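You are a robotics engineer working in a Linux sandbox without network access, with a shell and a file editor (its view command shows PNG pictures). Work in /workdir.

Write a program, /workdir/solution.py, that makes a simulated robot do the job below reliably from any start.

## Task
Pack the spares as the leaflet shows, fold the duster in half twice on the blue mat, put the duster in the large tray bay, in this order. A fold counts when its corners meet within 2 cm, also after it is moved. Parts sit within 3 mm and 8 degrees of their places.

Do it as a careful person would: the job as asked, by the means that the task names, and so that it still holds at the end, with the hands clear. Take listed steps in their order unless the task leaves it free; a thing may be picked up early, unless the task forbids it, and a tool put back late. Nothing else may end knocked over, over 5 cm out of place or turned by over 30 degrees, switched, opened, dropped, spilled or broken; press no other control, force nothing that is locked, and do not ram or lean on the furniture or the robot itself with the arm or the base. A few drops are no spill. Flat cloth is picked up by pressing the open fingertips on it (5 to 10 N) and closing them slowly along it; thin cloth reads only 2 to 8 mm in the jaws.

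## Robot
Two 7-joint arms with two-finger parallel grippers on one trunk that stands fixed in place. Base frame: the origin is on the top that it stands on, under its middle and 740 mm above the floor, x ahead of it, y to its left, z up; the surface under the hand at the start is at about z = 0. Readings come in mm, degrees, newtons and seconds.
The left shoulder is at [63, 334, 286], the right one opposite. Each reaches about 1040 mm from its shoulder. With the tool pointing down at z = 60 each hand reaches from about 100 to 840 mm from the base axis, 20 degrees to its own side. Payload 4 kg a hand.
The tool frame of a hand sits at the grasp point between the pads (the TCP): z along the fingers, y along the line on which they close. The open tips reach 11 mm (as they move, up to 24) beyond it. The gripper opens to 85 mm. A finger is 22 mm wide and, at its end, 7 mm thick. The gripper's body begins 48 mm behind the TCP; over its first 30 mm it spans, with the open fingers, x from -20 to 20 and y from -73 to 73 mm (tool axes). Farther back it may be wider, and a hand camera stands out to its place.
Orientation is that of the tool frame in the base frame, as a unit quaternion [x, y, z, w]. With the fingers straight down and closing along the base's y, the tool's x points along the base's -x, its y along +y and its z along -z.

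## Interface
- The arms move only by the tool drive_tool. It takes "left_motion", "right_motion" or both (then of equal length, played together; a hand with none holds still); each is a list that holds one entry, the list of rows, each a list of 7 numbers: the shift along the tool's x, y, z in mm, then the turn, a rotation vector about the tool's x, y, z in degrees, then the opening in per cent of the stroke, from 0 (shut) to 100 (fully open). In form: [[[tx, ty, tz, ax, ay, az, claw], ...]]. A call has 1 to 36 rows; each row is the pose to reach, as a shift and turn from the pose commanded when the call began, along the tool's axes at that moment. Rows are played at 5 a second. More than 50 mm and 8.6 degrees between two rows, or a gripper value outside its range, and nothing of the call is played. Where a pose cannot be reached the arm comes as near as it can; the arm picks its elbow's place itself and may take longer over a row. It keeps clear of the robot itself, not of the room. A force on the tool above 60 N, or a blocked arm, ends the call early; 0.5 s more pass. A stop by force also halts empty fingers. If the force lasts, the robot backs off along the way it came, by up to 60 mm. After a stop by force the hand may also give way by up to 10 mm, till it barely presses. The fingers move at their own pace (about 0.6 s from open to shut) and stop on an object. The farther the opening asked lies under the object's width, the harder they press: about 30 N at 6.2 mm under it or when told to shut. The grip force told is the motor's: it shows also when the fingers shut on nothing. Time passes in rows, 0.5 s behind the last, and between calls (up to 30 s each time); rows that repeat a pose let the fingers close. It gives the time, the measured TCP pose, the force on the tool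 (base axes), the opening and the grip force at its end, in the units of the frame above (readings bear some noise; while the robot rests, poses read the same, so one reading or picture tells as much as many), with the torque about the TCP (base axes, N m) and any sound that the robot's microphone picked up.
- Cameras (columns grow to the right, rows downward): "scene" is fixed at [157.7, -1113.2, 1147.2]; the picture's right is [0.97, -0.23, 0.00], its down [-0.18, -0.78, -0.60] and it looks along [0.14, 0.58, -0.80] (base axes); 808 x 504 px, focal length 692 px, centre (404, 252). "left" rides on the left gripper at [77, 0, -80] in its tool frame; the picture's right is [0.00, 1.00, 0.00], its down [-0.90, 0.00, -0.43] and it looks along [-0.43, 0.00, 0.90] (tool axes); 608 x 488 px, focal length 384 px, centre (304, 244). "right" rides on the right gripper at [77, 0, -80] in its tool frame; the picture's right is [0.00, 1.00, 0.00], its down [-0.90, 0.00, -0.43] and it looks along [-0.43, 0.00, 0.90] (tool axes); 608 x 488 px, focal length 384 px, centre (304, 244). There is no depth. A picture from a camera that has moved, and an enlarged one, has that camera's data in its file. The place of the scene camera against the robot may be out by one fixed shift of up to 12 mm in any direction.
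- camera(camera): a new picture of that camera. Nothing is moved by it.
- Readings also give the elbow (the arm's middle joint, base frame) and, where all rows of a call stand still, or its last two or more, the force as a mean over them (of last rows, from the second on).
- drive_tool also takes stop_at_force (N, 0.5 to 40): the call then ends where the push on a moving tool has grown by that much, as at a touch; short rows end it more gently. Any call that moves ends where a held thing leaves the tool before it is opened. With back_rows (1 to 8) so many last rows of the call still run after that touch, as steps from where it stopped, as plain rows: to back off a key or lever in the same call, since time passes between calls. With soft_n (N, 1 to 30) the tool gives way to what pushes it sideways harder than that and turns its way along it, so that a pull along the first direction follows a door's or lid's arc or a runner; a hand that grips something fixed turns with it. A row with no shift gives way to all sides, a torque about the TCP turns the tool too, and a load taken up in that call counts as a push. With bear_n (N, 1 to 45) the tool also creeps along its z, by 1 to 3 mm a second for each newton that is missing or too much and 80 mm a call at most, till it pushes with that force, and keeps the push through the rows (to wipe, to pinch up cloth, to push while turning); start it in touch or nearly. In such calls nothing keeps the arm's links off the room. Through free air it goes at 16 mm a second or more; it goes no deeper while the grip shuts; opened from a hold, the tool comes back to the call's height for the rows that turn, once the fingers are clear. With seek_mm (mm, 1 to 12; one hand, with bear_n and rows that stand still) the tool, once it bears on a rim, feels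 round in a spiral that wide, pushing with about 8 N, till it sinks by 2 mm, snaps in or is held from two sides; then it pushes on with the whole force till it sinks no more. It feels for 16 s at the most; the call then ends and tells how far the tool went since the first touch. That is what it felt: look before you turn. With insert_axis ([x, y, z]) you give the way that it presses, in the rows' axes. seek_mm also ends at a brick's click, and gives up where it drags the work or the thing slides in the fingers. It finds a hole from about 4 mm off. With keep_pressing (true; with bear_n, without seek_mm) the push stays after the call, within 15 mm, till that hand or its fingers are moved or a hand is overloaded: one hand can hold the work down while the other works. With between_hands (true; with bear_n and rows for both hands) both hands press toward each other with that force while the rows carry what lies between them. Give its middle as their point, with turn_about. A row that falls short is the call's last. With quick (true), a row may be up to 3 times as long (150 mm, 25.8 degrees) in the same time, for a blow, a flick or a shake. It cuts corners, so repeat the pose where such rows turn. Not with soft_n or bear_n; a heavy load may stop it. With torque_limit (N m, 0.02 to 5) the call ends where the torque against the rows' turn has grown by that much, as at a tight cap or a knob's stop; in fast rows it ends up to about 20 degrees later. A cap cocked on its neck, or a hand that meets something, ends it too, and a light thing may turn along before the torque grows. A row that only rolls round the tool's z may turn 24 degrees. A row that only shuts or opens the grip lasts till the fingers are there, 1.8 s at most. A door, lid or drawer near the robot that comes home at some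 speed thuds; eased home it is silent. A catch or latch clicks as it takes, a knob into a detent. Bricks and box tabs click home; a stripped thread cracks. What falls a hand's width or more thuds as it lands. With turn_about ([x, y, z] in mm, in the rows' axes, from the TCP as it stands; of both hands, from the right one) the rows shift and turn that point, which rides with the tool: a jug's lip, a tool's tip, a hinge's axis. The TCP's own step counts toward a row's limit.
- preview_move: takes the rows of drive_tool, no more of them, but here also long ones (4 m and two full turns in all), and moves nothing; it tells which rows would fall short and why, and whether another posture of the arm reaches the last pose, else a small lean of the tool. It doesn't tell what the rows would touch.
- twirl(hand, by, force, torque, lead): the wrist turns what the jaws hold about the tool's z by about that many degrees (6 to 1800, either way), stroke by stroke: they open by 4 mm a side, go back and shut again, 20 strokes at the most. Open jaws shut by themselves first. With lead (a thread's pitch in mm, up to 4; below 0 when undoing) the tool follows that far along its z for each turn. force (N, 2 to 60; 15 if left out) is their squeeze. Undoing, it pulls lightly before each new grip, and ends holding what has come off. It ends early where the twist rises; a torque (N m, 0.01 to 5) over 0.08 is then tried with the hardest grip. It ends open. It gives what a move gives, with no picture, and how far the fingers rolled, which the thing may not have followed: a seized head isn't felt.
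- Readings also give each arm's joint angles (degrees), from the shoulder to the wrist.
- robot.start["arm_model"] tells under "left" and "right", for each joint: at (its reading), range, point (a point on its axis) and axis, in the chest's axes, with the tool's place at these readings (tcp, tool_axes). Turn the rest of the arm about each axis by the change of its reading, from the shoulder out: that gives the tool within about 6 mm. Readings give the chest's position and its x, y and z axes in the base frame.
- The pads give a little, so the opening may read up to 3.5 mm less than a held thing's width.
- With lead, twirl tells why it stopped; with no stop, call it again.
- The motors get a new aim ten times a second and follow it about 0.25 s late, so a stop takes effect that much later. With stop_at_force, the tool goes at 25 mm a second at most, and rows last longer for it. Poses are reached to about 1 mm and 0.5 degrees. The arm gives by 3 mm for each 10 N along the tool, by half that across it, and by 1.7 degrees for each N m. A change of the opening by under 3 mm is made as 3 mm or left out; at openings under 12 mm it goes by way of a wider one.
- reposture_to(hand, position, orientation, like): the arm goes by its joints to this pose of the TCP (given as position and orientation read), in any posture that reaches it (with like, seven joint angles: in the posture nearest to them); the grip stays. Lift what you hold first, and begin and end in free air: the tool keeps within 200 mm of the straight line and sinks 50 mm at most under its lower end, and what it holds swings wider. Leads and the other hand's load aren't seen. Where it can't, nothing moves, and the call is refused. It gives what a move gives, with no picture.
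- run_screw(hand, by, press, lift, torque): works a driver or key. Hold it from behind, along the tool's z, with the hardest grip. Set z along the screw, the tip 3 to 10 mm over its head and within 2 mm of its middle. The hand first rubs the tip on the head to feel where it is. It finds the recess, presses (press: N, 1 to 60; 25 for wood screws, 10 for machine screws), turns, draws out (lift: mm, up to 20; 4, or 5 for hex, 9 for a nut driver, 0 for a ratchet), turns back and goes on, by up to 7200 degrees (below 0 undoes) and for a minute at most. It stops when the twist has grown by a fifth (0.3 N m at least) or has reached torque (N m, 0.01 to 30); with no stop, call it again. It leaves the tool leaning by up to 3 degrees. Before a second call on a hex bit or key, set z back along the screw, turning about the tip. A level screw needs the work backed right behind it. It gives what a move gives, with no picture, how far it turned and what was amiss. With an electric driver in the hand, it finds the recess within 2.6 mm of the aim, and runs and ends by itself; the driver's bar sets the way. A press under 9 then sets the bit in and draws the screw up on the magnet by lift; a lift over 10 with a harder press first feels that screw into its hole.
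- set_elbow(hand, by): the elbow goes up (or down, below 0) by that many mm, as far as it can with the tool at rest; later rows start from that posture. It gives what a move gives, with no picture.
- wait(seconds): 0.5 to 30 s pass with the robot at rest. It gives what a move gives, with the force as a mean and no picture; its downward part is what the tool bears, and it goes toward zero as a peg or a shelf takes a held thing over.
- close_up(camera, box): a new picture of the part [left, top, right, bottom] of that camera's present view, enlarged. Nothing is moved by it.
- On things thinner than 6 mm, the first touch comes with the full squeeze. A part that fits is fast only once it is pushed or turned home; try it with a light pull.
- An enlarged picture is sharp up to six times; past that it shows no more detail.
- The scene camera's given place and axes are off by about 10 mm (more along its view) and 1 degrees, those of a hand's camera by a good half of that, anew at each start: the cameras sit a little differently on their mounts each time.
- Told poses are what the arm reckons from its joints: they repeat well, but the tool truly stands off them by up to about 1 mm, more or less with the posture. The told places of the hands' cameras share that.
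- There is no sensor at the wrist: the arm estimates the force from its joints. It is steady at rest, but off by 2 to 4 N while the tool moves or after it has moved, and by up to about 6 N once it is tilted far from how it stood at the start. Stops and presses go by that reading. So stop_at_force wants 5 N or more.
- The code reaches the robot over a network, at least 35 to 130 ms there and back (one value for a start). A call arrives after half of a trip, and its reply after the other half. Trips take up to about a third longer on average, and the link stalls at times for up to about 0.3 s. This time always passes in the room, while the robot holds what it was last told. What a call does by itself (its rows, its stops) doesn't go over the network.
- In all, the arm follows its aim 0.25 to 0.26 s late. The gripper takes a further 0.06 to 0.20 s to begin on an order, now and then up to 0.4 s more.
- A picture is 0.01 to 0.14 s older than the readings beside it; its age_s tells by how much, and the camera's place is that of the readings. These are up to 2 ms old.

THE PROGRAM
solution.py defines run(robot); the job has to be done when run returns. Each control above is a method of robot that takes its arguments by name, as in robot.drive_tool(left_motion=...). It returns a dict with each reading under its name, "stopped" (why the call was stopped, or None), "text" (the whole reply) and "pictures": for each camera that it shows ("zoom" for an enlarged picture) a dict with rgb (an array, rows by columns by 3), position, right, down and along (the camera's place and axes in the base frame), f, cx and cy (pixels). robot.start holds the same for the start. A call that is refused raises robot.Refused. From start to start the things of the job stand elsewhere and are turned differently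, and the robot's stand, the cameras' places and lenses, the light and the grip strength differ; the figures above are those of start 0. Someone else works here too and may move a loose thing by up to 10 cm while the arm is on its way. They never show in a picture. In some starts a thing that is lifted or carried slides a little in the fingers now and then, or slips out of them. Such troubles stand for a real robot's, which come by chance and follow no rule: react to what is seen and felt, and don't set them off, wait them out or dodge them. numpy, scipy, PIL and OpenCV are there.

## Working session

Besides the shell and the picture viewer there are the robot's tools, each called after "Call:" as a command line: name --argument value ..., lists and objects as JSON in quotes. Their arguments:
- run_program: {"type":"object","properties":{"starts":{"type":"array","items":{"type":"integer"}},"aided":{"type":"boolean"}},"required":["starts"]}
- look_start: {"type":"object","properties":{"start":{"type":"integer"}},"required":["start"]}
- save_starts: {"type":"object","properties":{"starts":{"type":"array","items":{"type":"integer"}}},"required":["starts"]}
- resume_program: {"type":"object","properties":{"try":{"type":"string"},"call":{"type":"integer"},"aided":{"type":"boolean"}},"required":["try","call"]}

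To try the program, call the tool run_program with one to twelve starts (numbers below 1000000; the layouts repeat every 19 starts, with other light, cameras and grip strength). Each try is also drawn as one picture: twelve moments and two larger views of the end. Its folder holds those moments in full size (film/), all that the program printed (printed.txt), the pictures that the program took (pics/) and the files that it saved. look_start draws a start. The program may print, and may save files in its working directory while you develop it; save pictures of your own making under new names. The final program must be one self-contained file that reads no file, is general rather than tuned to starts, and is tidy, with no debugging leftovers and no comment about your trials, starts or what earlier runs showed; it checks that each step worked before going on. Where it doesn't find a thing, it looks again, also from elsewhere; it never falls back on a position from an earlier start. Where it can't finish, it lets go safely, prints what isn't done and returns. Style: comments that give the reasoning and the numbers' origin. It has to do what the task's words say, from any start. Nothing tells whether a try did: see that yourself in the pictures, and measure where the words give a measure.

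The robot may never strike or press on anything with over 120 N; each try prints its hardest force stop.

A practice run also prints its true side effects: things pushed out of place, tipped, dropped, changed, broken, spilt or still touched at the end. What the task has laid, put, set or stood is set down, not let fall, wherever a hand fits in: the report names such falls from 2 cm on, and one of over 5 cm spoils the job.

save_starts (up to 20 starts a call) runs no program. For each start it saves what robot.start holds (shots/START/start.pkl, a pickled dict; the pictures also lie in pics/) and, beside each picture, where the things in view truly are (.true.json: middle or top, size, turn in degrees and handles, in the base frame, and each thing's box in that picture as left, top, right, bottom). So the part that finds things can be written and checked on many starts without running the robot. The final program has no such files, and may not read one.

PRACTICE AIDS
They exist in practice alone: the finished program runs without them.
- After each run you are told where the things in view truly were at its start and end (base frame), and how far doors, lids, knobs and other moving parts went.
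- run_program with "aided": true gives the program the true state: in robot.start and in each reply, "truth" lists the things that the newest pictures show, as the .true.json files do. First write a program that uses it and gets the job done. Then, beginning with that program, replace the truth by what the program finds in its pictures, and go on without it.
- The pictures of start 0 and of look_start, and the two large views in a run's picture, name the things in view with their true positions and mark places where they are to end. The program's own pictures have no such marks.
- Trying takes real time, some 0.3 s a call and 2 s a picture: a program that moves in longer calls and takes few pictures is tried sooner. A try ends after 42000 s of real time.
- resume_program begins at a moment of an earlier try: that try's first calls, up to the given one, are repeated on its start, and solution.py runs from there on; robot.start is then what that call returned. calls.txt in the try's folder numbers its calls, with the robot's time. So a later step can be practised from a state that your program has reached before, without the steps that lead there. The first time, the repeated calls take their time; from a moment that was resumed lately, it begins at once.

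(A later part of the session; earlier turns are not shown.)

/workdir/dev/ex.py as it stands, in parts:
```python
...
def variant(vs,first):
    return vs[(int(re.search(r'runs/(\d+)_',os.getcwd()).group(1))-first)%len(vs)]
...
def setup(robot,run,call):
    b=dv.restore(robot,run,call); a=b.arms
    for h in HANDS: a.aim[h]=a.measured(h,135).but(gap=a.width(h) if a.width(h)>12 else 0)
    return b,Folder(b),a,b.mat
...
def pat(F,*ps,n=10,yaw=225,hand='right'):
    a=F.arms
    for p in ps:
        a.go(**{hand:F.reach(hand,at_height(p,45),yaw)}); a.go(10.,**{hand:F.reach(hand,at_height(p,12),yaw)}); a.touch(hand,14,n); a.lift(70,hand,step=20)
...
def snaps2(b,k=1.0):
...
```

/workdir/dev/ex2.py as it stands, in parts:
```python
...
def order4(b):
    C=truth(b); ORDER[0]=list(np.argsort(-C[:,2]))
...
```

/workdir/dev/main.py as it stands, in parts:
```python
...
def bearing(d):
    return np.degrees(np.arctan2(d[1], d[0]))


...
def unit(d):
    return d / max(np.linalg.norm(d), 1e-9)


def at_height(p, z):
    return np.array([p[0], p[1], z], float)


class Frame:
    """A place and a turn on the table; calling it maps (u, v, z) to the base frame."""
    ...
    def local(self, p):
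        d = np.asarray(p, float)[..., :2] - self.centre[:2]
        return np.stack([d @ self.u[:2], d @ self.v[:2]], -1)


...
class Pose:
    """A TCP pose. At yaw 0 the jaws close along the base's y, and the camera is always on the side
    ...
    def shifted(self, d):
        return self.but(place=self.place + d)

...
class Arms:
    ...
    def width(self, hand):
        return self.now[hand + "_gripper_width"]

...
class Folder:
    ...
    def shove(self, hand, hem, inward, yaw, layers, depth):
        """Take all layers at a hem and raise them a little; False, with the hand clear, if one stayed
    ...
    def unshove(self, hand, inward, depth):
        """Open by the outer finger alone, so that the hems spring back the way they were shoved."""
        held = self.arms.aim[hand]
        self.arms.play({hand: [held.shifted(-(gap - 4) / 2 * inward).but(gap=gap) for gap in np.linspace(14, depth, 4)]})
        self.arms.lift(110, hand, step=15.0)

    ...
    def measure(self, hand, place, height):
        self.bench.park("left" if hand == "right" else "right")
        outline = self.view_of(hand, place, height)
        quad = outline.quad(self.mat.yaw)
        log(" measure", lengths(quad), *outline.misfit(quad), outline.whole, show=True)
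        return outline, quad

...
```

```bash
cd /workdir; cat dev/ex.py dev/ex2.py; cat dev/t.sh; cat solution.py; nproc; free -g
```

```text
"""dev: experiment helpers"""
import sys,os,re; sys.path.insert(0,'/workdir/dev')
import dv, cl, main, numpy as np, cv2
from main import *
from PIL import Image
def variant(vs,first):
    return vs[(int(re.search(r'runs/(\d+)_',os.getcwd()).group(1))-first)%len(vs)]
SHOTS=[]
def keep(im,text='',size=(320,240)):
    im=cv2.resize(np.clip(im,0,255).astype(np.uint8),size,interpolation=cv2.INTER_AREA)
    cv2.putText(im,text,(2,12),0,.45,(255,255,255),1,cv2.LINE_AA); SHOTS.append(im)
    Image.fromarray(np.hstack(SHOTS)).save('shots.png')
def zoom(b,hand,target,half,text=''):
    pic=b.robot.camera(camera=hand)['pictures'][hand] if not hasattr(b,'_v') else None
    v=View(pic,b.mount[hand]); x,y=v.project(target); s=half*v.f/np.linalg.norm(target-v.place)
    box=[int(max(x-s*4/3,0)),int(max(y-s,0)),int(min(x+s*4/3,607)),int(min(y+s,487))]
    r=b.robot.close_up(camera=hand,box=box); keep(r['pictures']['zoom']['rgb'],text); return r
def truth(b,r=None):
    r=r or b.robot.camera(camera='scene')
    t=next((t for t in r.get('truth',[]) if t['name']=='duster'),None)
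    if not t or 'own_corners' not in t: return None
    C=np.array(t['own_corners']); return np.c_[b.mat.local(C),C[:,2]]
def show(C): return 'none' if C is None else ' '.join(','.join(str(int(round(x))) for x in c) for c in C)+f' |{cl.spread_of(C):.0f}'
def setup(robot,run,call):
    b=dv.restore(robot,run,call); a=b.arms
    for h in HANDS: a.aim[h]=a.measured(h,135).but(gap=a.width(h) if a.width(h)>12 else 0)
    return b,Folder(b),a,b.mat
def hem_at(o,p,inward):
    f=Frame(p,bearing(inward)); x,y=f.local(o.points).T
    m=(abs(y)<11)&(abs(x)<45); return f(np.median(x[m]),0,CLOTH_TOP)
def shove2(b,hem,inward,yaw,G,roll,force,out=8,hand='right',step=4):
    a=b.arms; w=G+out; yaw=135+wrap(yaw-135)
    g=Pose.of_tips(hem+(G-w/2)*inward,yaw,roll*inward,w)
    way=heading(yaw)*np.sign(heading(yaw)@(SHOULDER[hand]-hem))
    for _ in range(3): g=Pose.of_tips(hem+(G-w/2)*inward,yaw,Pose(g.place,yaw,roll*inward).eased(hand,way).lean,w)
    a.go(**{hand:g.shifted(60*UP)}); a.go(15.,**{hand:g.shifted(12*UP)}); a.touch(hand,21)
    gaps=[w,w,w,*np.arange(w-step,12.5,-step),0,0,0]
    a.play({hand:[a.aim[hand].shifted(inward*(w-max(x,8))/2).but(gap=x) for x in gaps]},bear_n=force)
    return g,w
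def unshove(b,g,w,inward,hand='right'):
    a=b.arms; p=a.aim[hand]
    a.play({hand:[p.shifted(-inward*(x-4)/2+1*UP).but(gap=x) for x in (14,22,30,w)]}); a.lift(70,hand,step=15)
def top(F,p,text,h=330,hand='left'):
    F.bench.park('left' if hand=='right' else 'right')
    o=F.view_of(hand,p,h); keep(o.view.plan(o.view.rgb,Frame(p,F.mat.yaw+90),8,160,1)[40:280],text); return o
SV=[]
def side(b,p,text,k=1):
    if not SV: SV.append(View(b.robot.camera(camera='scene')['pictures']['scene']))
    x,y=SV[0].project(p)
    r=b.robot.close_up(camera='scene',box=[int(x-80*k),int(y-60*k),int(x+80*k),int(y+60*k)]); keep(r['pictures']['zoom']['rgb'],text); print(text,show(truth(b,r)),b.arms.width('right'))
def shove3(b,hem,inward,yaw,G,h,force,end=0,look=None,out=8,r0=None,hand='right'):
    """roll grows so that both tips stay down on a step of h mm"""
    a=b.arms; w=G+out; yaw=135+wrap(yaw-135)
    way=heading(yaw)*np.sign(heading(yaw)@(SHOULDER[hand]-hem))
    def pose(x):
        roll=r0 if r0 is not None else np.degrees(h/(max(x,14)+7)); tips=at_height(hem,MAT_TOP+h/2)+(G-max(x,8)/2)*inward
        g=Pose.of_tips(tips,yaw,roll*inward,x)
        for _ in range(3): g=Pose.of_tips(tips,yaw,Pose(g.place,yaw,roll*inward).eased(hand,way).lean,x)
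        return g
    g=pose(w)
    a.go(**{hand:g.shifted(60*UP)}); a.go(15.,**{hand:g.shifted(12*UP)}); a.touch(hand,21)
    gaps=[w,w,w,*np.arange(w-4,max(12.5,end),-4),end,end,end]
    parts=[gaps] if look is None else [[x for x in gaps if lo<=x<hi] for hi,lo in((99,36),(36,22),(22,13),(13,0))]
    for part in parts:
        dz=a.aim[hand].place[2]-pose(a.aim[hand].gap).place[2]
        a.play({hand:[pose(x).shifted(dz*UP) for x in part]},bear_n=force)
        if look: look(part[-1])
    return g,w
def pat(F,*ps,n=10,yaw=225,hand='right'):
    a=F.arms
    for p in ps:
        a.go(**{hand:F.reach(hand,at_height(p,45),yaw)}); a.go(10.,**{hand:F.reach(hand,at_height(p,12),yaw)}); a.touch(hand,14,n); a.lift(70,hand,step=20)
FLAT={0:75,13:122,4:159,6:129}
def corner_err(b,q):
    """true corners against the quad's: (du,dv outward-positive, z)"""
    C=truth(b)
    if C is None: return 'none'
    Q=b.mat.local(q); out=[]
    for k in range(4):
        i=np.linalg.norm(C[:,:2]-Q[k],axis=1).argmin(); s=np.sign(Q[k]-Q.mean(0))
        out.append(','.join(str(int(round(x))) for x in (*((C[i,:2]-Q[k])*s),C[i,2])))
    return '  '.join(out)
def zooms(b,o,ps,half,hand='left',text=''):
    v=o.view
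    for p in ps:
        x,y=v.project(p); s=half*v.f/np.linalg.norm(p-v.place)
        r=b.robot.close_up(camera=hand,box=[int(max(x-s*4/3,0)),int(max(y-s,0)),int(min(x+s*4/3,607)),int(min(y+s,487))]); keep(r['pictures']['zoom']['rgb'],text)
def snaps(b,k=1.0):
    """scene close-up + truth at each log(..., snap=1)"""
    def snap(text,v):
        if v!=1: keep(v.rgb[130:430,104:504],f'{dv.start_no()}'+text); return ''
        if not SV: SV.append(View(b.robot.camera(camera='scene')['pictures']['scene']))
        p=b.arms.measured('right').place.copy(); p[2]=max(p[2]-90,15); x,y=SV[0].project(p)
        r=b.robot.close_up(camera='scene',box=[int(x-80*k),int(y-60*k),int(x+80*k),int(y+60*k)]); keep(r['pictures']['zoom']['rgb'],f'{dv.start_no()}'+text)
        return show(truth(b,r))
    dv.SNAP[0]=snap
    _m=Folder.measure
    def measure(s,hand,place,height,*x,**y):
        o,q=_m(s,hand,place,height,*x,**y)
        c=q.mean(0); big=max(lengths(q))>200
        im=o.view.plan(o.view.rgb,Frame(c,s.mat.yaw-90),8,200 if big else 107,1.25 if big else 2/3)
        keep(im[40:280,::-1],f'{dv.start_no()} top'); return o,q
    Folder.measure=measure
def sidev(b,p,text,k=1):
    if not SV: SV.append(View(b.robot.camera(camera='scene')['pictures']['scene']))
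    x,y=SV[0].project(p)
    r=b.robot.close_up(camera='scene',box=[int(x-80*k),int(y-60*k),int(x+80*k),int(y+60*k)]); keep(r['pictures']['zoom']['rgb'],f'{dv.start_no()} '+text)
    C=truth(b,r); return C
ORDER=[None]
def order(C):
    """B_right,T_right,T_left,B_left from a half-fold: c_i neighbours in the list are hem neighbours"""
    r=[i for i in range(4) if C[i,0]>C[:,0].mean()]; l=[i for i in range(4) if i not in r]
    nb=lambda i:[j for j in l if (j-i)%2][0]
    r.sort(key=lambda i:C[i,2]+C[nb(i),2]); ORDER[0]=[r[0],r[1],nb(r[1]),nb(r[0])]
def rep(b,p,text,hand='left',pic=True):
    C=sidev(b,p,text) if pic else truth(b)
    if C is None: print(text,'none'); return
    if ORDER[0] is None: order(C)
    C=C[ORDER[0]]; i=lambda v:','.join(str(int(round(x))) for x in v)
    print(f'{text}: Br {i(C[0])} Tr{i(C[1]-C[0])} Bl {i(C[3])} Tl{i(C[2]-C[3])} |{cl.spread_of(C):.0f} w{b.arms.width(hand)}')
    return C
def line(b,r=None):
    C=truth(b,r)
    if C is None: return 'none'
    if ORDER[0] is None: order(C)
    C=C[ORDER[0]]; i=lambda v:','.join(str(int(round(x))) for x in v)
    return f'Br {i(C[0])} Tr{i(C[1]-C[0])} Bl {i(C[3])} Tl{i(C[2]-C[3])} |{cl.spread_of(C):.0f}'
def snaps2(b,k=1.0):
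    def snap(text,v):
        if v!=1: keep(v.rgb[:456],f'{dv.start_no()}'+text); return ''
        if not SV: SV.append(View(b.robot.camera(camera='scene')['pictures']['scene']))
        h=min(HANDS,key=lambda h:np.linalg.norm((b.arms.measured(h).place-b.mat(120,60,100))*(1,1,2))*(0.3 if b.arms.width(h)>1 else 1))
        p=b.arms.measured(h).place.copy(); p[2]=max(p[2]*0.5-10,15); x,y=SV[0].project(p)
        r=b.robot.close_up(camera='scene',box=[int(x-80*k),int(y-60*k),int(x+80*k),int(y+60*k)]); keep(r['pictures']['zoom']['rgb'],f'{dv.start_no()}'+text)
        return line(b,r)
    dv.SNAP[0]=snap
    _m=Folder.measure
    def measure(s,hand,place,height,*x,**y):
        o,q=_m(s,hand,place,height,*x,**y)
        c=q.mean(0); big=max(lengths(q))>200
        im=o.view.plan(o.view.rgb,Frame(c,s.mat.yaw-90),8,200 if big else 107,1.25 if big else 2/3)
        keep(im[40:280,::-1][::-1,::-1].copy() if 0 else im[40:280,::-1],f'{dv.start_no()} top')
        T=cl.TRUTH[0]
        if T and 'own_corners' in T: dv.log('  state',line(b,{'truth':[T]}))
        return o,q
    Folder.measure=measure
def tail(n=14):
    print('\n'.join(l for l in dv.LOG if not l.startswith((' truth',' measure')))[-1500:])
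from ex import *
def probe(F,hand,yaw,spots,floor,deep=-1.5):
    a=F.arms; out=[]
    rows=[F.pressing(hand,s,yaw,0,16,7,deep,deep,floor=floor) for s in spots]
    a.go(**{hand:rows[0][0].shifted(50*UP)}); a.go(**{hand:rows[0][0]})
    last=rows[0][0]
    for r in rows:
        a.play({hand:[last]+r}); last=r[0]
        m=a.measured(hand); out.append((m.place[2]+m.turn.apply(24*UP)[2]-floor,a.force(hand)[2]))
    a.play({hand:[last]}); a.lift(110,hand)
    return np.array(out)
def scan(b,F,hand,yaw,corner,du,dv,floor):
    """finger's inner corner at d along the diagonal"""
    ds=np.array([-8,0,4,8,12,16,20,26,34]); w=heading(yaw)
    half=lambda d:11 if abs(d@w)>.7 else 7
    o=probe(F,hand,yaw,[corner+(d-half(du))*du+(d-half(dv))*dv for d in ds],floor)
    C=truth(b); C=b.mat(C[:,0],C[:,1])-corner
    print('inside',np.c_[C@du,C@dv].round().astype(int).tolist(),'\n z',' '.join(f'{d}:{z:.1f}/{f:.0f}' for d,(z,f) in zip(ds,o)))
def carry_edge(F,outline,quad,depth,share=0.6,end=70):
    arms,tray=F.arms,F.bench.tray
    inward=unit(quad[1]-quad[0]); hem=outline.edge(share*quad[0]+(1-share)*quad[3],inward)
    if not (depth:=F.shove('right',hem,inward,bearing(inward)-90,4,depth)): return
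    held=arms.aim['right'].but(lean=0*UP)
    arms.go(15.,right=[held.shifted(d*inward+z*UP) for d,z in((15,66),(25,140))])
    dv.log('  hung',arms.width('right'),snap=1)
    v=BAY_CENTRE[1]+(outline.middle-held.place)@np.cross(inward,UP)*-1
    arms.go(20.,right=[Pose(tray(u,w,200),tray.yaw+90) for u,w in((-120,10),(-70,v))])
    arms.go(12.,-tray.u,right=[Pose(tray(u,v,z),tray.yaw+90) for u,z in((-70,165),(-50,130),(-10,80),(end+7-depth,38))])
    dv.log('  held',arms.width('right'),snap=1)
    F.unshove('right',-tray.u,depth-6); dv.log('  open',snap=1)
    F.pat('right',tray.yaw+90,[tray(u,v+w) for u in(end-40,end-25,end-10) for w in(-20,0,20)],4,TRAY_FLOOR)
def order4(b):
    C=truth(b); ORDER[0]=list(np.argsort(-C[:,2]))
def carry(F,outline,quad,aside=48,depth=66,z=38,pin=False,lean=0):
    arms,tray=F.arms,F.bench.tray
    along=unit(quad[0]-quad[1]); inward=np.cross(along,UP)
    if not (depth:=F.shove('right',outline.edge(quad[1]+aside*along,inward),inward,bearing(along)+180,4,depth)): return
    held=arms.aim['right'].but(lean=0*UP)
    arms.go(15.,right=[held.shifted(d*inward+h*UP) for d,h in((15,66),(25,140))])
    dv.log('  hung',arms.width('right'),snap=1)
    v=BAY_CENTRE[1]+(outline.middle-held.place)@along
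    arms.go(20.,right=[Pose(tray(u,w,200),tray.yaw+yaw) for u,w,yaw in((-70,10,135),(-70,v,90))])
    arms.go(12.,-tray.u,right=[Pose(tray(u,v,h),tray.yaw+90,-l*tray.u) for u,h,l in((-70,150,0),(-55,120,0),(-15-(depth-53),75,lean/2),(77-depth,z,lean))])
    dv.log('  held',arms.width('right'),snap=1)
    F.unshove('right',-tray.u,depth-6); dv.log('  open',snap=1)
    o,q=F.measure('right',tray(*BAY_CENTRE),260)
    for w in(aside,28,9): F.pat('right',tray.yaw+90,[q[0]-u*tray.u-w*tray.v for u in(52,40,28,16,5)],4,TRAY_FLOOR)
def jog(F,q,over=18,pin=50,pats=True):
    tray,a=F.bench.tray,F.arms; yaw=tray.yaw+90; nook=tray(109,31)
    s=q[0]-pin*(tray.u+tray.v); e=nook-(pin-over)*(tray.u+tray.v)
    rows=F.pressing('right',s,yaw,4,60,8,2,-2,-2,floor=TRAY_FLOOR)+F.pressing('right',e,yaw,4,-2,-2,22,floor=TRAY_FLOOR)
    a.go(right=rows[0]); a.go(6.,right=rows[1:]); a.lift(110,'right')
    F.measure('right',tray(*BAY_CENTRE),260)
    if pats: F.pat('right',yaw,[nook-u*tray.u-v*tray.v for u,v in((12,16),(28,16),(12,38),(30,38),(48,20),(48,42),(14,60),(36,62))],4,TRAY_FLOOR)
def bulldoze(F,o,q,far,gap=75.,hand='left'):
    a,mat=F.arms,F.mat; F.bench.park(OTHER[hand])
    s=o.edge((q[2]+q[3])/2,mat.v)-17*mat.v; d=(far-mat.local(q[1])[1]+6)*mat.v
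    g=Pose.of_tips(at_height(s,MAT_TOP),F.yaw+90,0*UP,gap)
    a.go(**{hand:g.shifted(60*UP)}); a.go(15.,**{hand:g.shifted(12*UP)}); a.touch(hand,21)
    g=a.measured(hand).but(gap=gap); dv.log('  touch',g.place[2],a.force(hand)[2])
    a.go(5.,**{hand:[g,g.shifted(d),g.shifted(d-8*mat.v)]}); dv.log('  pushed',a.force(hand)[2],snap=1); a.lift(110,hand)
def gather(F,hand,outer,inward,wide,floor_in,floor_out,force=10):
    """outer finger on the stack at `outer`, inner one `wide` further in and still"""
    a=F.arms; yaw=135+wrap(bearing(inward)-90-135); F.bench.park(OTHER[hand]); step=floor_in-floor_out
    def pose(gap):
        h=step*min(1,max(gap-8,0)/20)
        return Pose.of_tips(at_height(outer,floor_in+3.4-h/2)+(wide-max(gap,8)/2)*inward,yaw,np.degrees(h/(gap+7))*inward,gap)
    rows=[pose(g) for g in closing(wide)]
    a.go(**{hand:rows[0].shifted(60*UP)}); a.go(15.,**{hand:rows[0].shifted(14*UP)}); a.touch(hand,21)
    sunk=(a.aim[hand].place-rows[0].place)[2]*UP
    a.play({hand:[p.shifted(sunk) for p in rows]},bear_n=force)
    shut=a.aim[hand].but(gap=0.,lean=0*UP); dv.log('  gathered',sunk[2],a.width(hand),snap=1)
    a.go(8.,**{hand:[shut.shifted(4*UP),shut.shifted(3*inward+15*UP),shut.shifted(20*inward+45*UP)]})
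    a.go(15.,**{hand:[shut.shifted(35*inward+110*UP),shut.shifted(45*inward+185*UP)]}); dv.log('  hung',a.width(hand),snap=1)
def ungather(F,inward,wide,force=6):
    a=F.arms; a.touch('right',16); g=a.aim['right']; dv.log('  down',g.place[2],snap=1)
    a.play({'right':[g.shifted(-(gap-6)/2*inward+(tip_length(gap)-24)*UP).but(gap=gap) for gap in(6,14,*np.arange(18,wide+6,4))]},bear_n=force)
    a.lift(110,'right',step=15.); dv.log('  open',snap=1)
def unarch(F,o,q,back=18,at=11,gap=34.,first=12):
    a,tray=F.arms,F.bench.tray
    hem=o.edge(q[0]-30*tray.v,-tray.u); c=hem+((q[0]-hem)@tray.v-first-gap/2)*tray.v
    P_=lambda d,z:Pose.of_tips(at_height(c-(at+d)*tray.u,TRAY_FLOOR+3.4+z),tray.yaw+180,0*UP,gap)
    a.go(right=P_(0,70)); a.go(10.,right=P_(0,30))
    a.go(3.,right=[P_(0,22),P_(back*.35,14),P_(back*.75,6),P_(back,1),P_(back,-3),P_(back,-3),P_(back,25)]); a.lift(110,'right')
def slide(F,o,q,far,gap=80.,hand='left',inside=7,force=6):
    a,mat=F.arms,F.mat; F.bench.park(OTHER[hand])
    inward=unit(q[1]-q[0]); s=o.edge(.52*q[0]+.48*q[3],inward)+inside*inward; way=unit(q[0]-q[3]); d=(far-mat.local(q[1])[1])*way
    g=Pose.of_tips(at_height(s,MAT_TOP+3.4),135+wrap(bearing(way)+90-135),0*UP,gap)
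    a.go(**{hand:g.shifted(60*UP)}); a.go(15.,**{hand:g.shifted(12*UP)}); a.touch(hand,21)
    g=a.aim[hand]
    a.go(4.,bear_n=force,**{hand:[g,g,g.shifted(d),g.shifted(d)]}); dv.log('  pushed',snap=1); a.lift(110,hand,step=15.)
def gather2(F,hand,outer,inward,wide,floor,hang,force=10):
    a=F.arms; yaw=135+wrap(bearing(inward)-90-135); F.bench.park(OTHER[hand])
    rows=[Pose.of_tips(at_height(outer,floor+3.4)+(wide-max(gap,8)/2)*inward,yaw,0*UP,gap) for gap in closing(wide)]
    a.go(**{hand:rows[0].shifted(60*UP)}); a.go(15.,**{hand:rows[0].shifted(14*UP)}); a.touch(hand,21)
    sunk=(a.aim[hand].place-rows[0].place)[2]*UP
    a.play({hand:[p.shifted(sunk) for p in rows]},bear_n=force)
    shut=a.aim[hand].but(gap=0.,lean=0*UP); dv.log('  gathered',sunk[2],a.width(hand),snap=1)
    a.go(8.,**{hand:[shut.shifted(4*UP),shut.shifted(3*hang+15*UP),shut.shifted(15*hang+45*UP)]})
    a.go(15.,**{hand:[shut.shifted(40*hang+110*UP),shut.shifted(55*hang+185*UP)]}); dv.log('  hung',a.width(hand),snap=1)
    return shut
def lay(F,end,yaw,way):
    a=F.arms
    a.go(20.,right=Pose(at_height(end-95*way,215),yaw))
    a.go(12.,right=[Pose(at_height(end-d*way,h),yaw) for d,h in((95,165),(80,130),(45,80),(0,40))])
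def crease(F,q):
    a=unit(q[1]-q[0]); d=unit(q[3]-q[0])
    F.pat('left',F.yaw+90,[q[0]+5*a+t*d for t in(70,48,92,28,114,9)],4)
    F.pat('left',F.yaw,[q[3]-5*d+t*a for t in(35,57,79,101,123)],4)
def carry2(F,outline,quad,aside=44,depth=56,lean=40,back=0,pin=True):
    arms,tray=F.arms,F.bench.tray
    along=unit(quad[0]-quad[1]); inward=np.cross(along,UP)
    if not (depth:=F.shove('right',outline.edge(quad[1]+aside*along,inward),inward,bearing(along)+180,4,depth)): return
    held=arms.aim['right'].but(lean=0*UP)
    arms.go(15.,right=[held.shifted(d*inward+h*UP) for d,h in((15,66),(25,140))])
    dv.log('  hung',arms.width('right'),snap=1)
    v=BAY_CENTRE[1]+(outline.middle-held.place)@along; end=70-depth
    T=lambda u,z,l,gap=0.:Pose.of_tips(tray(u,v,z),tray.yaw+90,-l*tray.u,gap)
    arms.go(20.,right=[Pose(tray(-70,10,200),tray.yaw+135),T(end-45,150,lean)])
    arms.go(12.,right=[T(end-45,100,lean),T(end-35,55,lean),T(end-15,22,lean*.6),T(end,13,-back)])
    dv.log('  held',arms.width('right'),snap=1)
    if pin:
        arms.touch('right',12); g=arms.aim['right']; z=g.place[2]+g.turn.apply(24*UP)[2]; dv.log('  down',z)
        def pose(gap):
            l=np.arcsin(min(np.sin(np.radians(back))+gap/depth*.2,.5)); return Pose.of_tips(tray(end-3,v,z)+gap/2*(np.cos(l)*tray.u+np.sin(l)*UP),tray.yaw+90,np.degrees(l)*tray.u,gap)
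        arms.play({'right':[pose(g) for g in(7,14,*np.linspace(20,depth+8,9))]},bear_n=7); arms.lift(110,'right',step=15.)
    else: F.unshove('right',-tray.u,depth-6)
    o,q=F.measure('right',tray(*BAY_CENTRE),260)
    for w in(aside,28,9): F.pat('right',tray.yaw+90,[q[0]-u*tray.u-w*tray.v for u in(52,40,28,16,5)],4,TRAY_FLOOR)
def around(b,p,text,half=42,yaws=(300,235)):
    for yaw in yaws:
        pose=Pose.looking(p,340,yaw,56); b.arms.go(right=pose.but(place=at_height(pose.place,max(b.arms.aim['right'].place[2],150)))); b.arms.go(right=pose)
        pic=b.robot.camera(camera='right')['pictures']['right']; v=View(pic,b.mount['right']); x,y=v.project(p); s=half*v.f/340
        r=b.robot.close_up(camera='right',box=[int(x-s*4/3),int(y-s),int(x+s*4/3),int(y+s)]); keep(r['pictures']['zoom']['rgb'],text)
        b.arms.lift(170,'right')
#!/bin/bash
# t.sh glob [regex]: cloth log lines
for r in /workdir/runs/$1; do echo "== ${r##*/}"; grep -E "${2:-truth|measure|held|askew|no pat|raised|shove|shut|hung|open|turned|!!}" $r/log.txt | grep -v '!! [a-z]* F \[[^]]*\]\( right F [^]]*\]\)\?$' | sed -E "s/  */ /g; s/\[ /[/g; s/ \]/]/g; s/([0-9][0-9])\.[0-9]* /\1 /g; s/\.[0-9]*\]/]/g" | cut -c1-${3:-150}; done
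import sys; sys.path.insert(0,'/workdir/dev')
from ex2 import *
def run(robot):
    b,F,a,mat=setup(robot,'074_start0',181); dv.QUIET=True; snaps2(b); order4(b); tray=b.tray
    o,q=F.measure('right',tray(*BAY_CENTRE),260)
    around(b,q[0]-25*tray.v-15*tray.u+5*UP,'open')
    for w in(44,28,9): F.pat('right',tray.yaw+90,[q[0]-u*tray.u-w*tray.v for u in(52,40,28,16,5)],4,TRAY_FLOOR)
    o,q=F.measure('right',tray(*BAY_CENTRE),260)
    around(b,q[0]-25*tray.v-15*tray.u+5*UP,'patted')
2
               total        used        free      shared  buff/cache   available
Mem:               3           0           3           0           0           3
Swap:              0           0           0
```

View /workdir/start0/pics/000_scene.png

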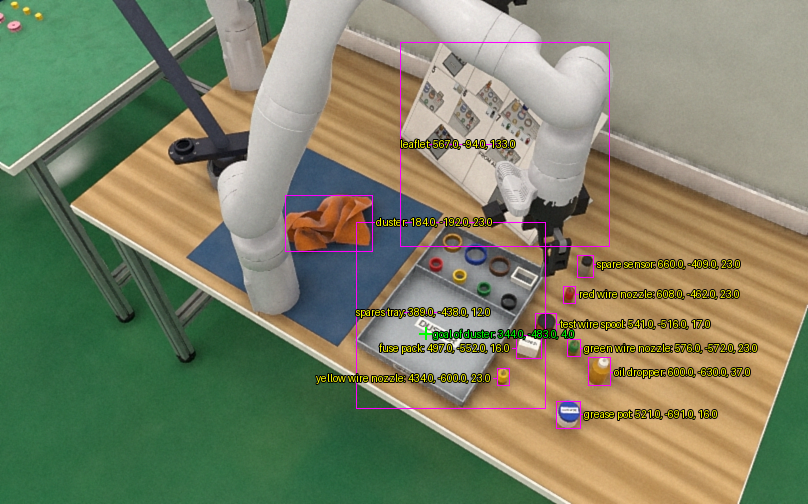

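```bash
cd /workdir; for n in 105 106 109 110 111 112 120 121 122; do bash dev/t.sh "${n}_*" 'state|shoved|hung|held|open' 130; done
```

```text
== 105_start0
[114] state Br 177,142,5 Tr-13,8,6 Bl -99,155,4 Tl-2,2,2 |278
[120] shoved 50 1.19 3.1 3.1
[125] held 3.1 Br -61,129,26 Tr-11,16,14 Bl -99,155,4 Tl-1,4,2 |52
[145] state Br -97,148,13 Tr3,0,-6 Bl -99,155,4 Tl-1,4,2 |13
[152] shoved 53 2.2 8.1 7.6
[156] hung 7.3 Br -94,54,213 Tr1,21,-10 Bl -98,75,183 Tl0,0,6 |37
[159] held 6.4 Br 337,-8,43 Tr18,-2,-12 Bl 359,-5,12 Tl0,1,6 |38
[162] open Br 373,3,29 Tr5,-8,-8 Bl 376,0,5 Tl16,-1,11 |25
[176] state Br 381,1,17 Tr-4,-3,-7 Bl 371,-2,5 Tl21,6,0 |22
== 106_start6
[170] state Br 177,154,4 Tr-10,3,6 Bl -96,157,5 Tl-4,-1,-1 |277
[176] shoved 50 0.99 4.8 4.8
[181] held 4.4 Br -48,154,28 Tr0,-3,6 Bl -95,156,6 Tl-1,1,1 |55
[201] state Br -86,163,18 Tr-11,-3,-7 Bl -96,157,4 Tl-4,-1,1 |20
[208] shoved 53 1.2 10 9.5
[211] shoved 62 1.2 9.9 9.9
[214] shoved 69 1.2 9.2 8.8
[218] hung 8.5 Br -88,66,203 Tr-6,1,2 Bl -94,67,196 Tl-3,0,7 |9
[221] held 6.5 Br 346,-15,36 Tr1,5,2 Bl 349,-10,19 Tl1,4,8 |19
[224] open Br 386,-15,18 Tr0,6,-5 Bl 376,-10,5 Tl8,3,7 |17
[238] state Br 438,-14,10 Tr0,7,-5 Bl 435,-22,5 Tl0,17,0 |17
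== 109_start6
[204] state Br -86,163,18 Tr-11,-3,-7 Bl -96,157,4 Tl-4,-1,1 |20
[211] shoved 68 0.99 11 9.9
[214] shoved 77 0.99 10 10.5
[217] shoved 84 0.99 10 10.5
[222] hung 9.9 Br -94,55,205 Tr-8,-4,1 Bl -100,55,199 Tl-6,-6,7 |13
[225] held 9.9 Br 330,-8,30 Tr-6,8,0 Bl 330,-2,22 Tl-6,6,7 |14
[228] open Br 369,-7,9 Tr-6,7,0 Bl 361,-3,15 Tl-10,8,5 |25
[230] state Br 369,-7,9 Tr-6,7,0 Bl 361,-3,15 Tl-10,8,5 |25
[244] state Br 391,-6,12 Tr6,1,-7 Bl 381,-6,5 Tl-4,9,2 |21
== 110_start0
[150] state Br -95,152,12 Tr1,-4,-5 Bl -99,155,4 Tl-1,4,2 |12
[157] shoved 68 0.89 9.2 8.1
[162] hung 6.4 Br -86,67,211 Tr-6,-6,-9 Bl -95,66,182 Tl-1,1,9 |30
[165] held 5.9 Br 346,-17,39 Tr-1,6,-11 Bl 348,-9,7 Tl2,1,12 |33
[168] open Br 371,-7,20 Tr-4,1,-11 Bl 365,-7,5 Tl3,8,2 |16
[170] state Br 371,-7,20 Tr-4,1,-11 Bl 365,-7,5 Tl3,8,2 |16
[184] state Br 383,-4,8 Tr-9,-4,-3 Bl 369,-4,5 Tl-3,11,0 |21
== 111_start6
[204] state Br -86,163,18 Tr-11,-3,-7 Bl -96,157,4 Tl-4,-1,1 |20
[211] shoved 60 2.06 10 10.9
[214] shoved 69 2.06 10 10.5
[217] shoved 76 2.06 7.1 6.8
[222] hung 6.8 Br -94,58,223 Tr-4,-1,-9 Bl -92,52,207 Tl-9,1,0 |18
[225] held 6.5 Br 337,-8,47 Tr2,2,-10 Bl 334,-13,32 Tl1,12,-2 |19
[228] open Br 376,-4,27 Tr-4,8,-13 Bl 371,-6,6 Tl-8,9,5 |22
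[230] state Br 376,-4,27 Tr-4,8,-13 Bl 371,-6,6 Tl-8,9,5 |22
[244] state Br 379,2,15 Tr1,6,-6 Bl 385,-6,5 Tl3,13,0 |16
== 112_start0
[150] state Br -95,152,12 Tr1,-4,-5 Bl -99,155,4 Tl-1,4,2 |12
[157] shoved 60 1.76 7.3 6.4
[162] hung 5.9 Br -91,67,206 Tr8,-2,-2 Bl -95,65,187 Tl-2,1,8 |21
[165] held 5.9 Br 348,-10,32 Tr-2,-6,-2 Bl 347,-5,13 Tl1,2,8 |20
[168] open Br 386,-7,23 Tr-11,-4,1 Bl 379,-2,5 Tl4,4,5 |22
[170] state Br 386,-7,23 Tr-11,-4,1 Bl 379,-2,5 Tl4,4,5 |22
[184] state Br 394,-5,8 Tr-13,-4,2 Bl 381,-16,5 Tl14,20,0 |24
== 120_start6
[204] state Br -86,163,18 Tr-11,-3,-7 Bl -96,157,4 Tl-4,-1,1 |20
[215] state Br -86,163,19 Tr-11,-3,-8 Bl -96,157,4 Tl-4,-1,1 |20
[222] shoved 56 1.34 10 10.5
[225] shoved 65 1.34 10 10.5
[228] shoved 72 1.34 9.9 9.9
[233] hung 9.2 Br -91,66,203 Tr-6,0,-2 Bl -109,116,44 Tl8,-53,154 |168
[236] held 4.8 Br 342,-22,28 Tr-8,15,-1 Bl 366,10,10 Tl-32,-12,12 |43
[241] state Br 362,-13,8 Tr-5,11,0 Bl 363,16,6 Tl-9,-16,1 |29
[255] state Br 378,0,8 Tr-8,5,1 Bl 364,18,5 Tl1,-15,3 |23
== 121_start0
[150] state Br -95,152,12 Tr1,-4,-5 Bl -99,155,4 Tl-1,4,2 |12
[161] state Br -95,152,12 Tr1,-4,-5 Bl -99,155,4 Tl-1,4,2 |12
[168] shoved 56 1.34 8.4 8.4
[173] hung 7.6 Br -93,78,206 Tr1,-8,0 Bl -98,75,186 Tl0,-1,8 |22
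[176] held 5.9 Br 352,-12,35 Tr-8,1,0 Bl 351,-5,12 Tl0,0,10 |25
[181] state Br 377,-9,17 Tr-14,1,2 Bl 364,-12,5 Tl6,12,1 |18
[195] state Br 392,-9,6 Tr-20,0,3 Bl 363,-19,5 Tl25,11,0 |31
== 122_start0
[184] state Br 363,-8,19 Tr14,-1,-2 Bl 364,-12,5 Tl6,12,1 |18
[206] state Br 372,-9,9 Tr20,1,-3 Bl 362,-19,5 Tl25,13,0 |32
```

```bash
cd /workdir; python3 dev/shots.py 0.75 6 '109_*' '110_*' '111_*' '112_*'; cat dev/shots.py
```

```text
import sys,glob
from PIL import Image
sc,cols=float(sys.argv[1]),int(sys.argv[2]); rows=[]
for pat in sys.argv[3:]:
    pat,_,sl=pat.partition('@')
    for f in sorted(glob.glob(f'/workdir/runs/{pat}/shots.png')):
        im=Image.open(f); ts=[im.crop((i,0,i+320,240)) for i in range(0,im.size[0],320)]
        if sl: ts=eval(f'ts[{sl}]')
        rows+=[ts[i:i+cols] for i in range(0,len(ts),cols)]
W=max(map(len,rows)); M=Image.new('RGB',(320*W,240*len(rows)))
for r,ts in enumerate(rows):
    for c,t in enumerate(ts): M.paste(t,(320*c,240*r))
M.resize((int(M.size[0]*sc),int(M.size[1]*sc)),Image.LANCZOS).save('/workdir/tmp/m.png')
```

View /workdir/tmp/m.png

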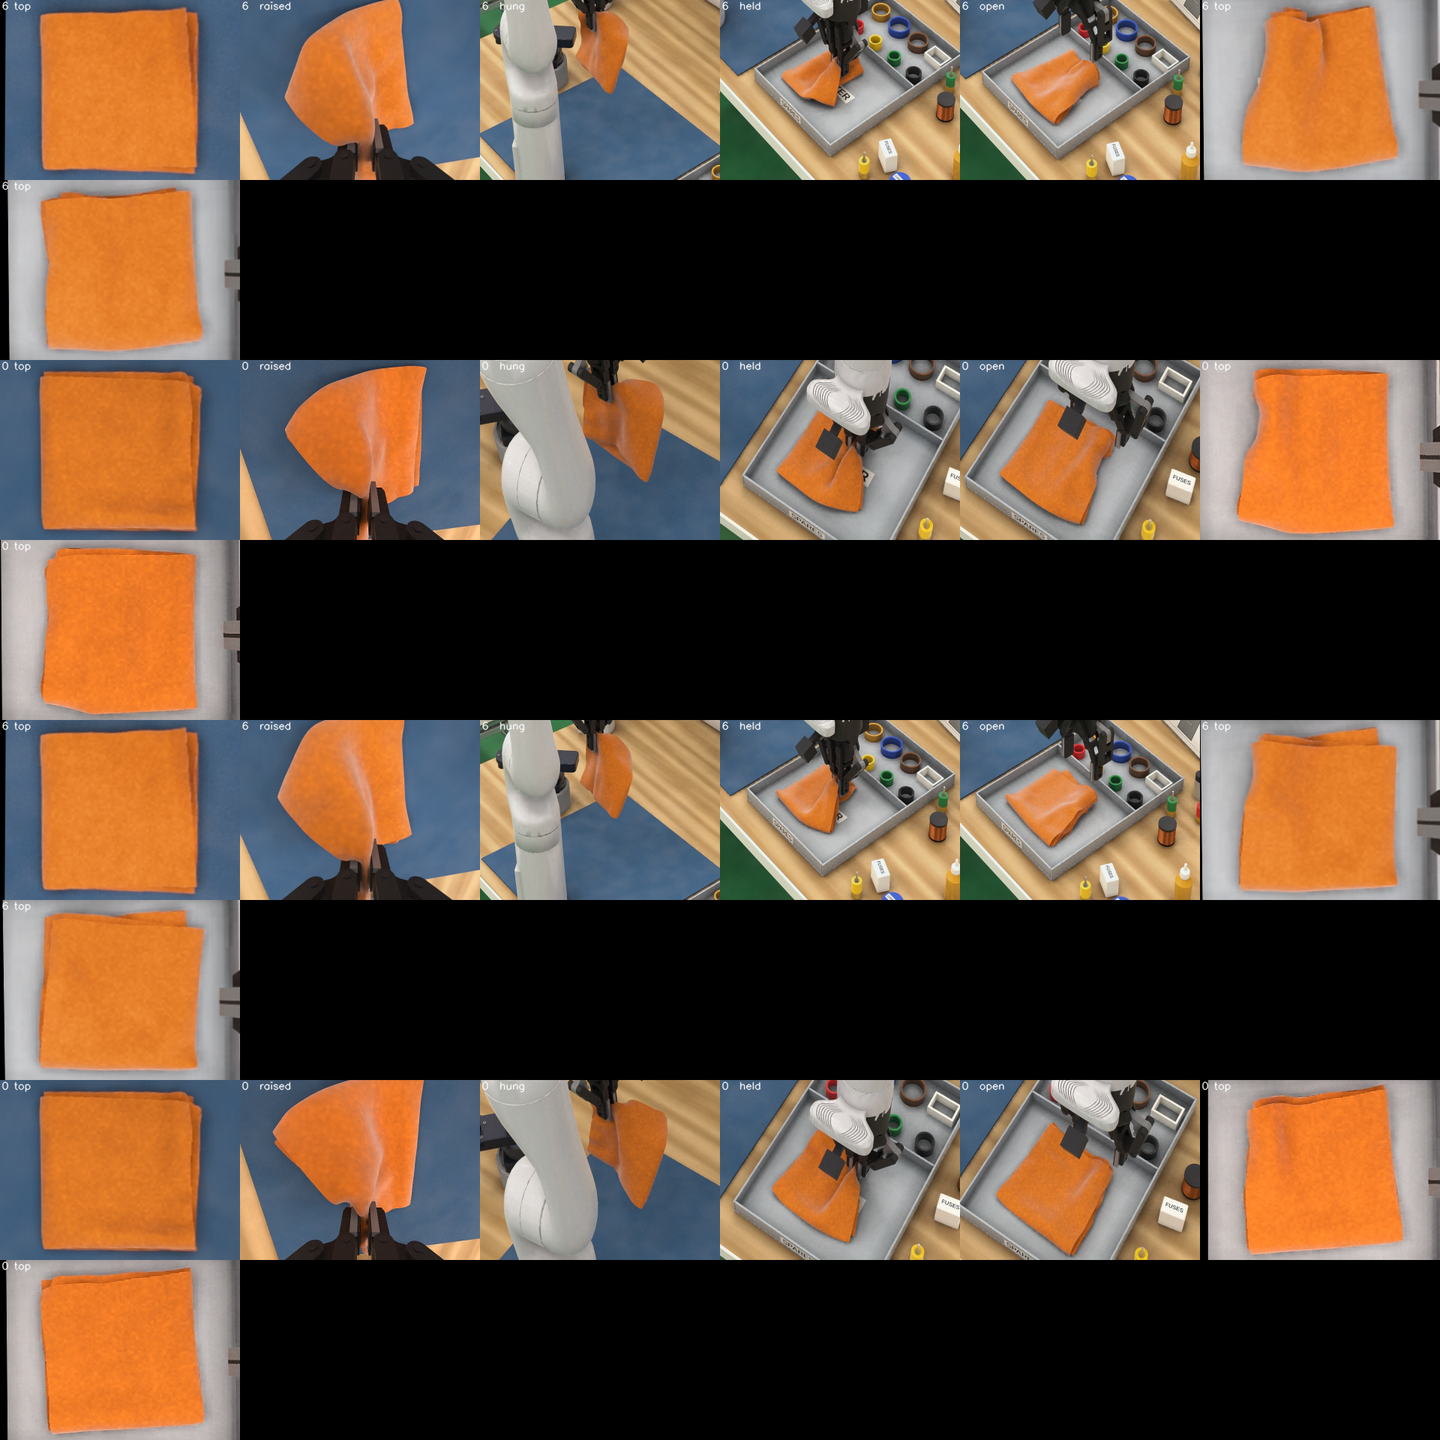

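```bash
cd /workdir
cat >> dev/ex2.py <<'E'
def tip_of(o,q,k=1):
    inward=unit(unit(q[0]-q[1])+unit(q[2]-q[1])); f=Frame(q[1],bearing(inward)); x,y=f.local(o.points).T
    return f(x.min(),0,CLOTH_TOP),inward
def carry3(F,o,q,depth=56,lean=0,z=36):
    arms,tray=F.arms,F.bench.tray
    tip,inward=tip_of(o,q)
    if not (depth:=F.shove('right',tip,inward,bearing(inward)-90,4,depth)): return
    held=arms.aim['right'].but(lean=0*UP)
    arms.go(15.,right=[held.shifted(d*inward+h*UP) for d,h in((30,90),(60,175))])
    dv.log('  hung',arms.width('right'),snap=1)
    way=unit(tray.u+tray.v); end=tray(88,12)-depth*way; yaw=tray.yaw+135
    arms.go(20.,right=Pose(at_height(end-125*way,215),yaw))
    arms.go(12.,right=[Pose(at_height(end-d*way,h),yaw,-l*way) for d,h,l in((125,175,0),(105,140,0),(55,85,lean/2),(0,z,lean))])
    dv.log('  held',arms.width('right'),snap=1)
    F.unshove('right',-way,depth-6); dv.log('  open',snap=1)
    o,q=F.measure('right',tray(*BAY_CENTRE),260)
    tip=o.points[(o.points@way).argmax()]
    F.pat('right',yaw,[tip-12*way],4,TRAY_FLOOR); dv.log('  tip pat',snap=1)
    F.pat('right',yaw,[tip-d*way for d in(24,38,52)],4,TRAY_FLOOR)
    F.measure('right',tray(*BAY_CENTRE),260)
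E
cat > solution.py <<'E'
import sys; sys.path.insert(0,'/workdir/dev')
from ex2 import *
def run(robot):
    (r,call),k=variant([(('074_start0',147),0),(('076_start6',201),1)],123)
    b,F,a,mat=setup(robot,r,call); dv.QUIET=True; snaps2(b); order4(b)
    carry3(F,*F.measure('left',mat(-30,85),330))
E
```

```text
(no output)
```

Call:
resume_program --try "103_start0" --call 147 --aided true

```text
start 0: the program ran to its end; ended at 373 s after 34 calls; force stops 0; side effects: none; picture: runs/123_start0/film.png
truly, at the start (base frame, mm): spares tray middle [389.0, -438.0, 12.0], turned -45.0 degrees; red wire nozzle middle [608.0, -462.0, 23.0], turned -26.0 degrees; yellow wire nozzle middle [434.0, -600.0, 23.0], turned -18.0 degrees; green wire nozzle middle [576.0, -572.0, 23.0], turned -57.0 degrees; spare sensor middle [660.0, -409.0, 23.0], turned -68.0 degrees; oil dropper middle [600.0, -630.0, 37.0], turned -82.0 degrees; grease pot middle [521.0, -691.0, 16.0], turned -14.0 degrees; test wire spool middle [541.0, -516.0, 17.0], turned -57.0 degrees; fuse pack middle [497.0, -552.0, 16.0], turned -34.0 degrees; duster middle [184.0, -192.0, 23.0], its own corners [[86.0, -217.0, 16.0], [173.0, -241.0, 5.0], [193.0, -240.0, 18.0], [220.0, -118.0, 4.0]], 24% lying open; blue mat top [159.0, -202.0, 3.0], turned -45.0 degrees; large tray bay top [344.0, -483.0, 4.0], turned -45.0 degrees; leaflet middle [567.0, -94.0, 133.0], turned -63.0 degrees
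truly, at the end (base frame, mm): spares tray middle [389.0, -438.0, 12.0], turned -45.0 degrees; red wire nozzle middle [608.0, -462.0, 23.0], turned -26.0 degrees; yellow wire nozzle middle [434.0, -600.0, 23.0], turned -18.0 degrees; green wire nozzle middle [576.0, -572.0, 23.0], turned -57.0 degrees; spare sensor middle [660.0, -409.0, 23.0], turned -68.0 degrees; oil dropper middle [600.0, -630.0, 37.0], turned -82.0 degrees; grease pot middle [521.0, -691.0, 16.0], turned -14.0 degrees; test wire spool middle [541.0, -516.0, 17.0], turned -57.0 degrees; fuse pack middle [497.0, -552.0, 16.0], turned -34.0 degrees; duster middle [358.0, -489.0, 8.0], its own corners [[442.0, -497.0, 14.0], [445.0, -498.0, 10.0], [445.0, -499.0, 5.0], [426.0, -498.0, 5.0]], 26% lying open; blue mat top [159.0, -202.0, 3.0], turned -45.0 degrees; large tray bay top [344.0, -483.0, 4.0], turned -45.0 degrees; leaflet middle [567.0, -94.0, 133.0], turned -63.0 degrees
```

Call:
resume_program --try "106_start6" --call 201 --aided true

```text
start 6: the program ran to its end; ended at 521 s after 34 calls; force stops 0; side effects: none; picture: runs/124_start6/film.png
truly, at the start (base frame, mm): spares tray middle [389.0, -438.0, 12.0], turned -45.0 degrees; red wire nozzle middle [615.0, -474.0, 23.0], turned -31.0 degrees; yellow wire nozzle middle [413.0, -666.0, 23.0], turned -77.0 degrees; green wire nozzle middle [561.0, -465.0, 23.0], turned -75.0 degrees; spare sensor middle [615.0, -416.0, 23.0], turned -34.0 degrees; oil dropper middle [577.0, -654.0, 37.0], turned -20.0 degrees; grease pot middle [475.0, -701.0, 16.0], turned -46.0 degrees; test wire spool middle [552.0, -525.0, 17.0], turned -35.0 degrees; fuse pack middle [452.0, -638.0, 16.0], turned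 -69.0 degrees; duster middle [184.0, -192.0, 23.0], its own corners [[86.0, -217.0, 16.0], [173.0, -241.0, 5.0], [193.0, -240.0, 18.0], [220.0, -118.0, 4.0]], 24% lying open; blue mat top [159.0, -201.0, 3.0], turned -45.0 degrees; large tray bay top [344.0, -483.0, 4.0], turned -45.0 degrees; leaflet middle [606.0, -135.0, 133.0], turned -55.0 degrees
truly, at the end (base frame, mm): spares tray middle [389.0, -438.0, 12.0], turned -45.0 degrees; red wire nozzle middle [615.0, -474.0, 23.0], turned -31.0 degrees; yellow wire nozzle middle [413.0, -666.0, 23.0], turned -77.0 degrees; green wire nozzle middle [561.0, -465.0, 23.0], turned -75.0 degrees; spare sensor middle [615.0, -416.0, 23.0], turned -34.0 degrees; oil dropper middle [577.0, -654.0, 37.0], turned -20.0 degrees; grease pot middle [475.0, -701.0, 16.0], turned -46.0 degrees; test wire spool middle [552.0, -525.0, 17.0], turned -35.0 degrees; fuse pack middle [452.0, -638.0, 16.0], turned -69.0 degrees; duster middle [362.0, -482.0, 8.0], its own corners [[448.0, -490.0, 5.0], [443.0, -493.0, 5.0], [430.0, -510.0, 23.0], [450.0, -494.0, 9.0]], 26% lying open; blue mat top [159.0, -201.0, 3.0], turned -45.0 degrees; large tray bay top [344.0, -483.0, 4.0], turned -45.0 degrees; leaflet middle [606.0, -135.0, 133.0], turned -55.0 degrees
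```

```bash
cd /workdir; bash dev/t.sh "12[34]_*" 'state|shoved|hung|held|open|pat|!!' 130; python3 dev/shots.py 0.8 4 '123_*' '124_*'
```

```text
== 123_start0
[150] state Br -95,152,12 Tr1,-4,-5 Bl -99,155,4 Tl-1,4,2 |12
[157] shoved 56 1.04 7.3 6.7
[162] hung 4.8 Br -5,75,253 Tr-8,-8,-19 Bl -15,75,218 Tl6,-4,8 |36
[165] held 4.8 Br 383,-35,41 Tr-5,5,-20 Bl 386,-26,5 Tl-4,-7,8 |37
[168] open Br 404,-14,28 Tr-3,1,-9 Bl 401,-19,5 Tl2,8,2 |24
[170] state Br 404,-14,28 Tr-3,1,-9 Bl 401,-19,5 Tl2,8,2 |24
[175] tip pat Br 407,-9,14 Tr3,3,-4 Bl 398,-19,5 Tl13,12,0 |19
[181] state Br 409,-7,14 Tr3,1,-4 Bl 398,-19,5 Tl14,13,0 |20
== 124_start6
[204] state Br -86,163,18 Tr-11,-3,-7 Bl -96,157,4 Tl-4,-1,1 |20
[211] shoved 56 1.54 6.1 5.4
[216] hung 5.4 Br 8,81,254 Tr-17,-11,-9 Bl -10,69,222 Tl-1,-1,2 |39
[219] held 5.4 Br 390,-45,45 Tr-9,16,-8 Bl 378,-28,13 Tl-1,2,2 |38
[222] open Br 410,-27,34 Tr-1,22,-16 Bl 400,-12,5 Tl5,6,0 |36
[224] state Br 410,-27,34 Tr-1,22,-16 Bl 400,-12,5 Tl5,6,0 |36
[229] tip pat Br 413,-27,26 Tr1,26,-17 Bl 406,-7,5 Tl4,6,0 |34
[235] state Br 411,-27,23 Tr3,25,-14 Bl 408,-5,5 Tl1,6,0 |32
```

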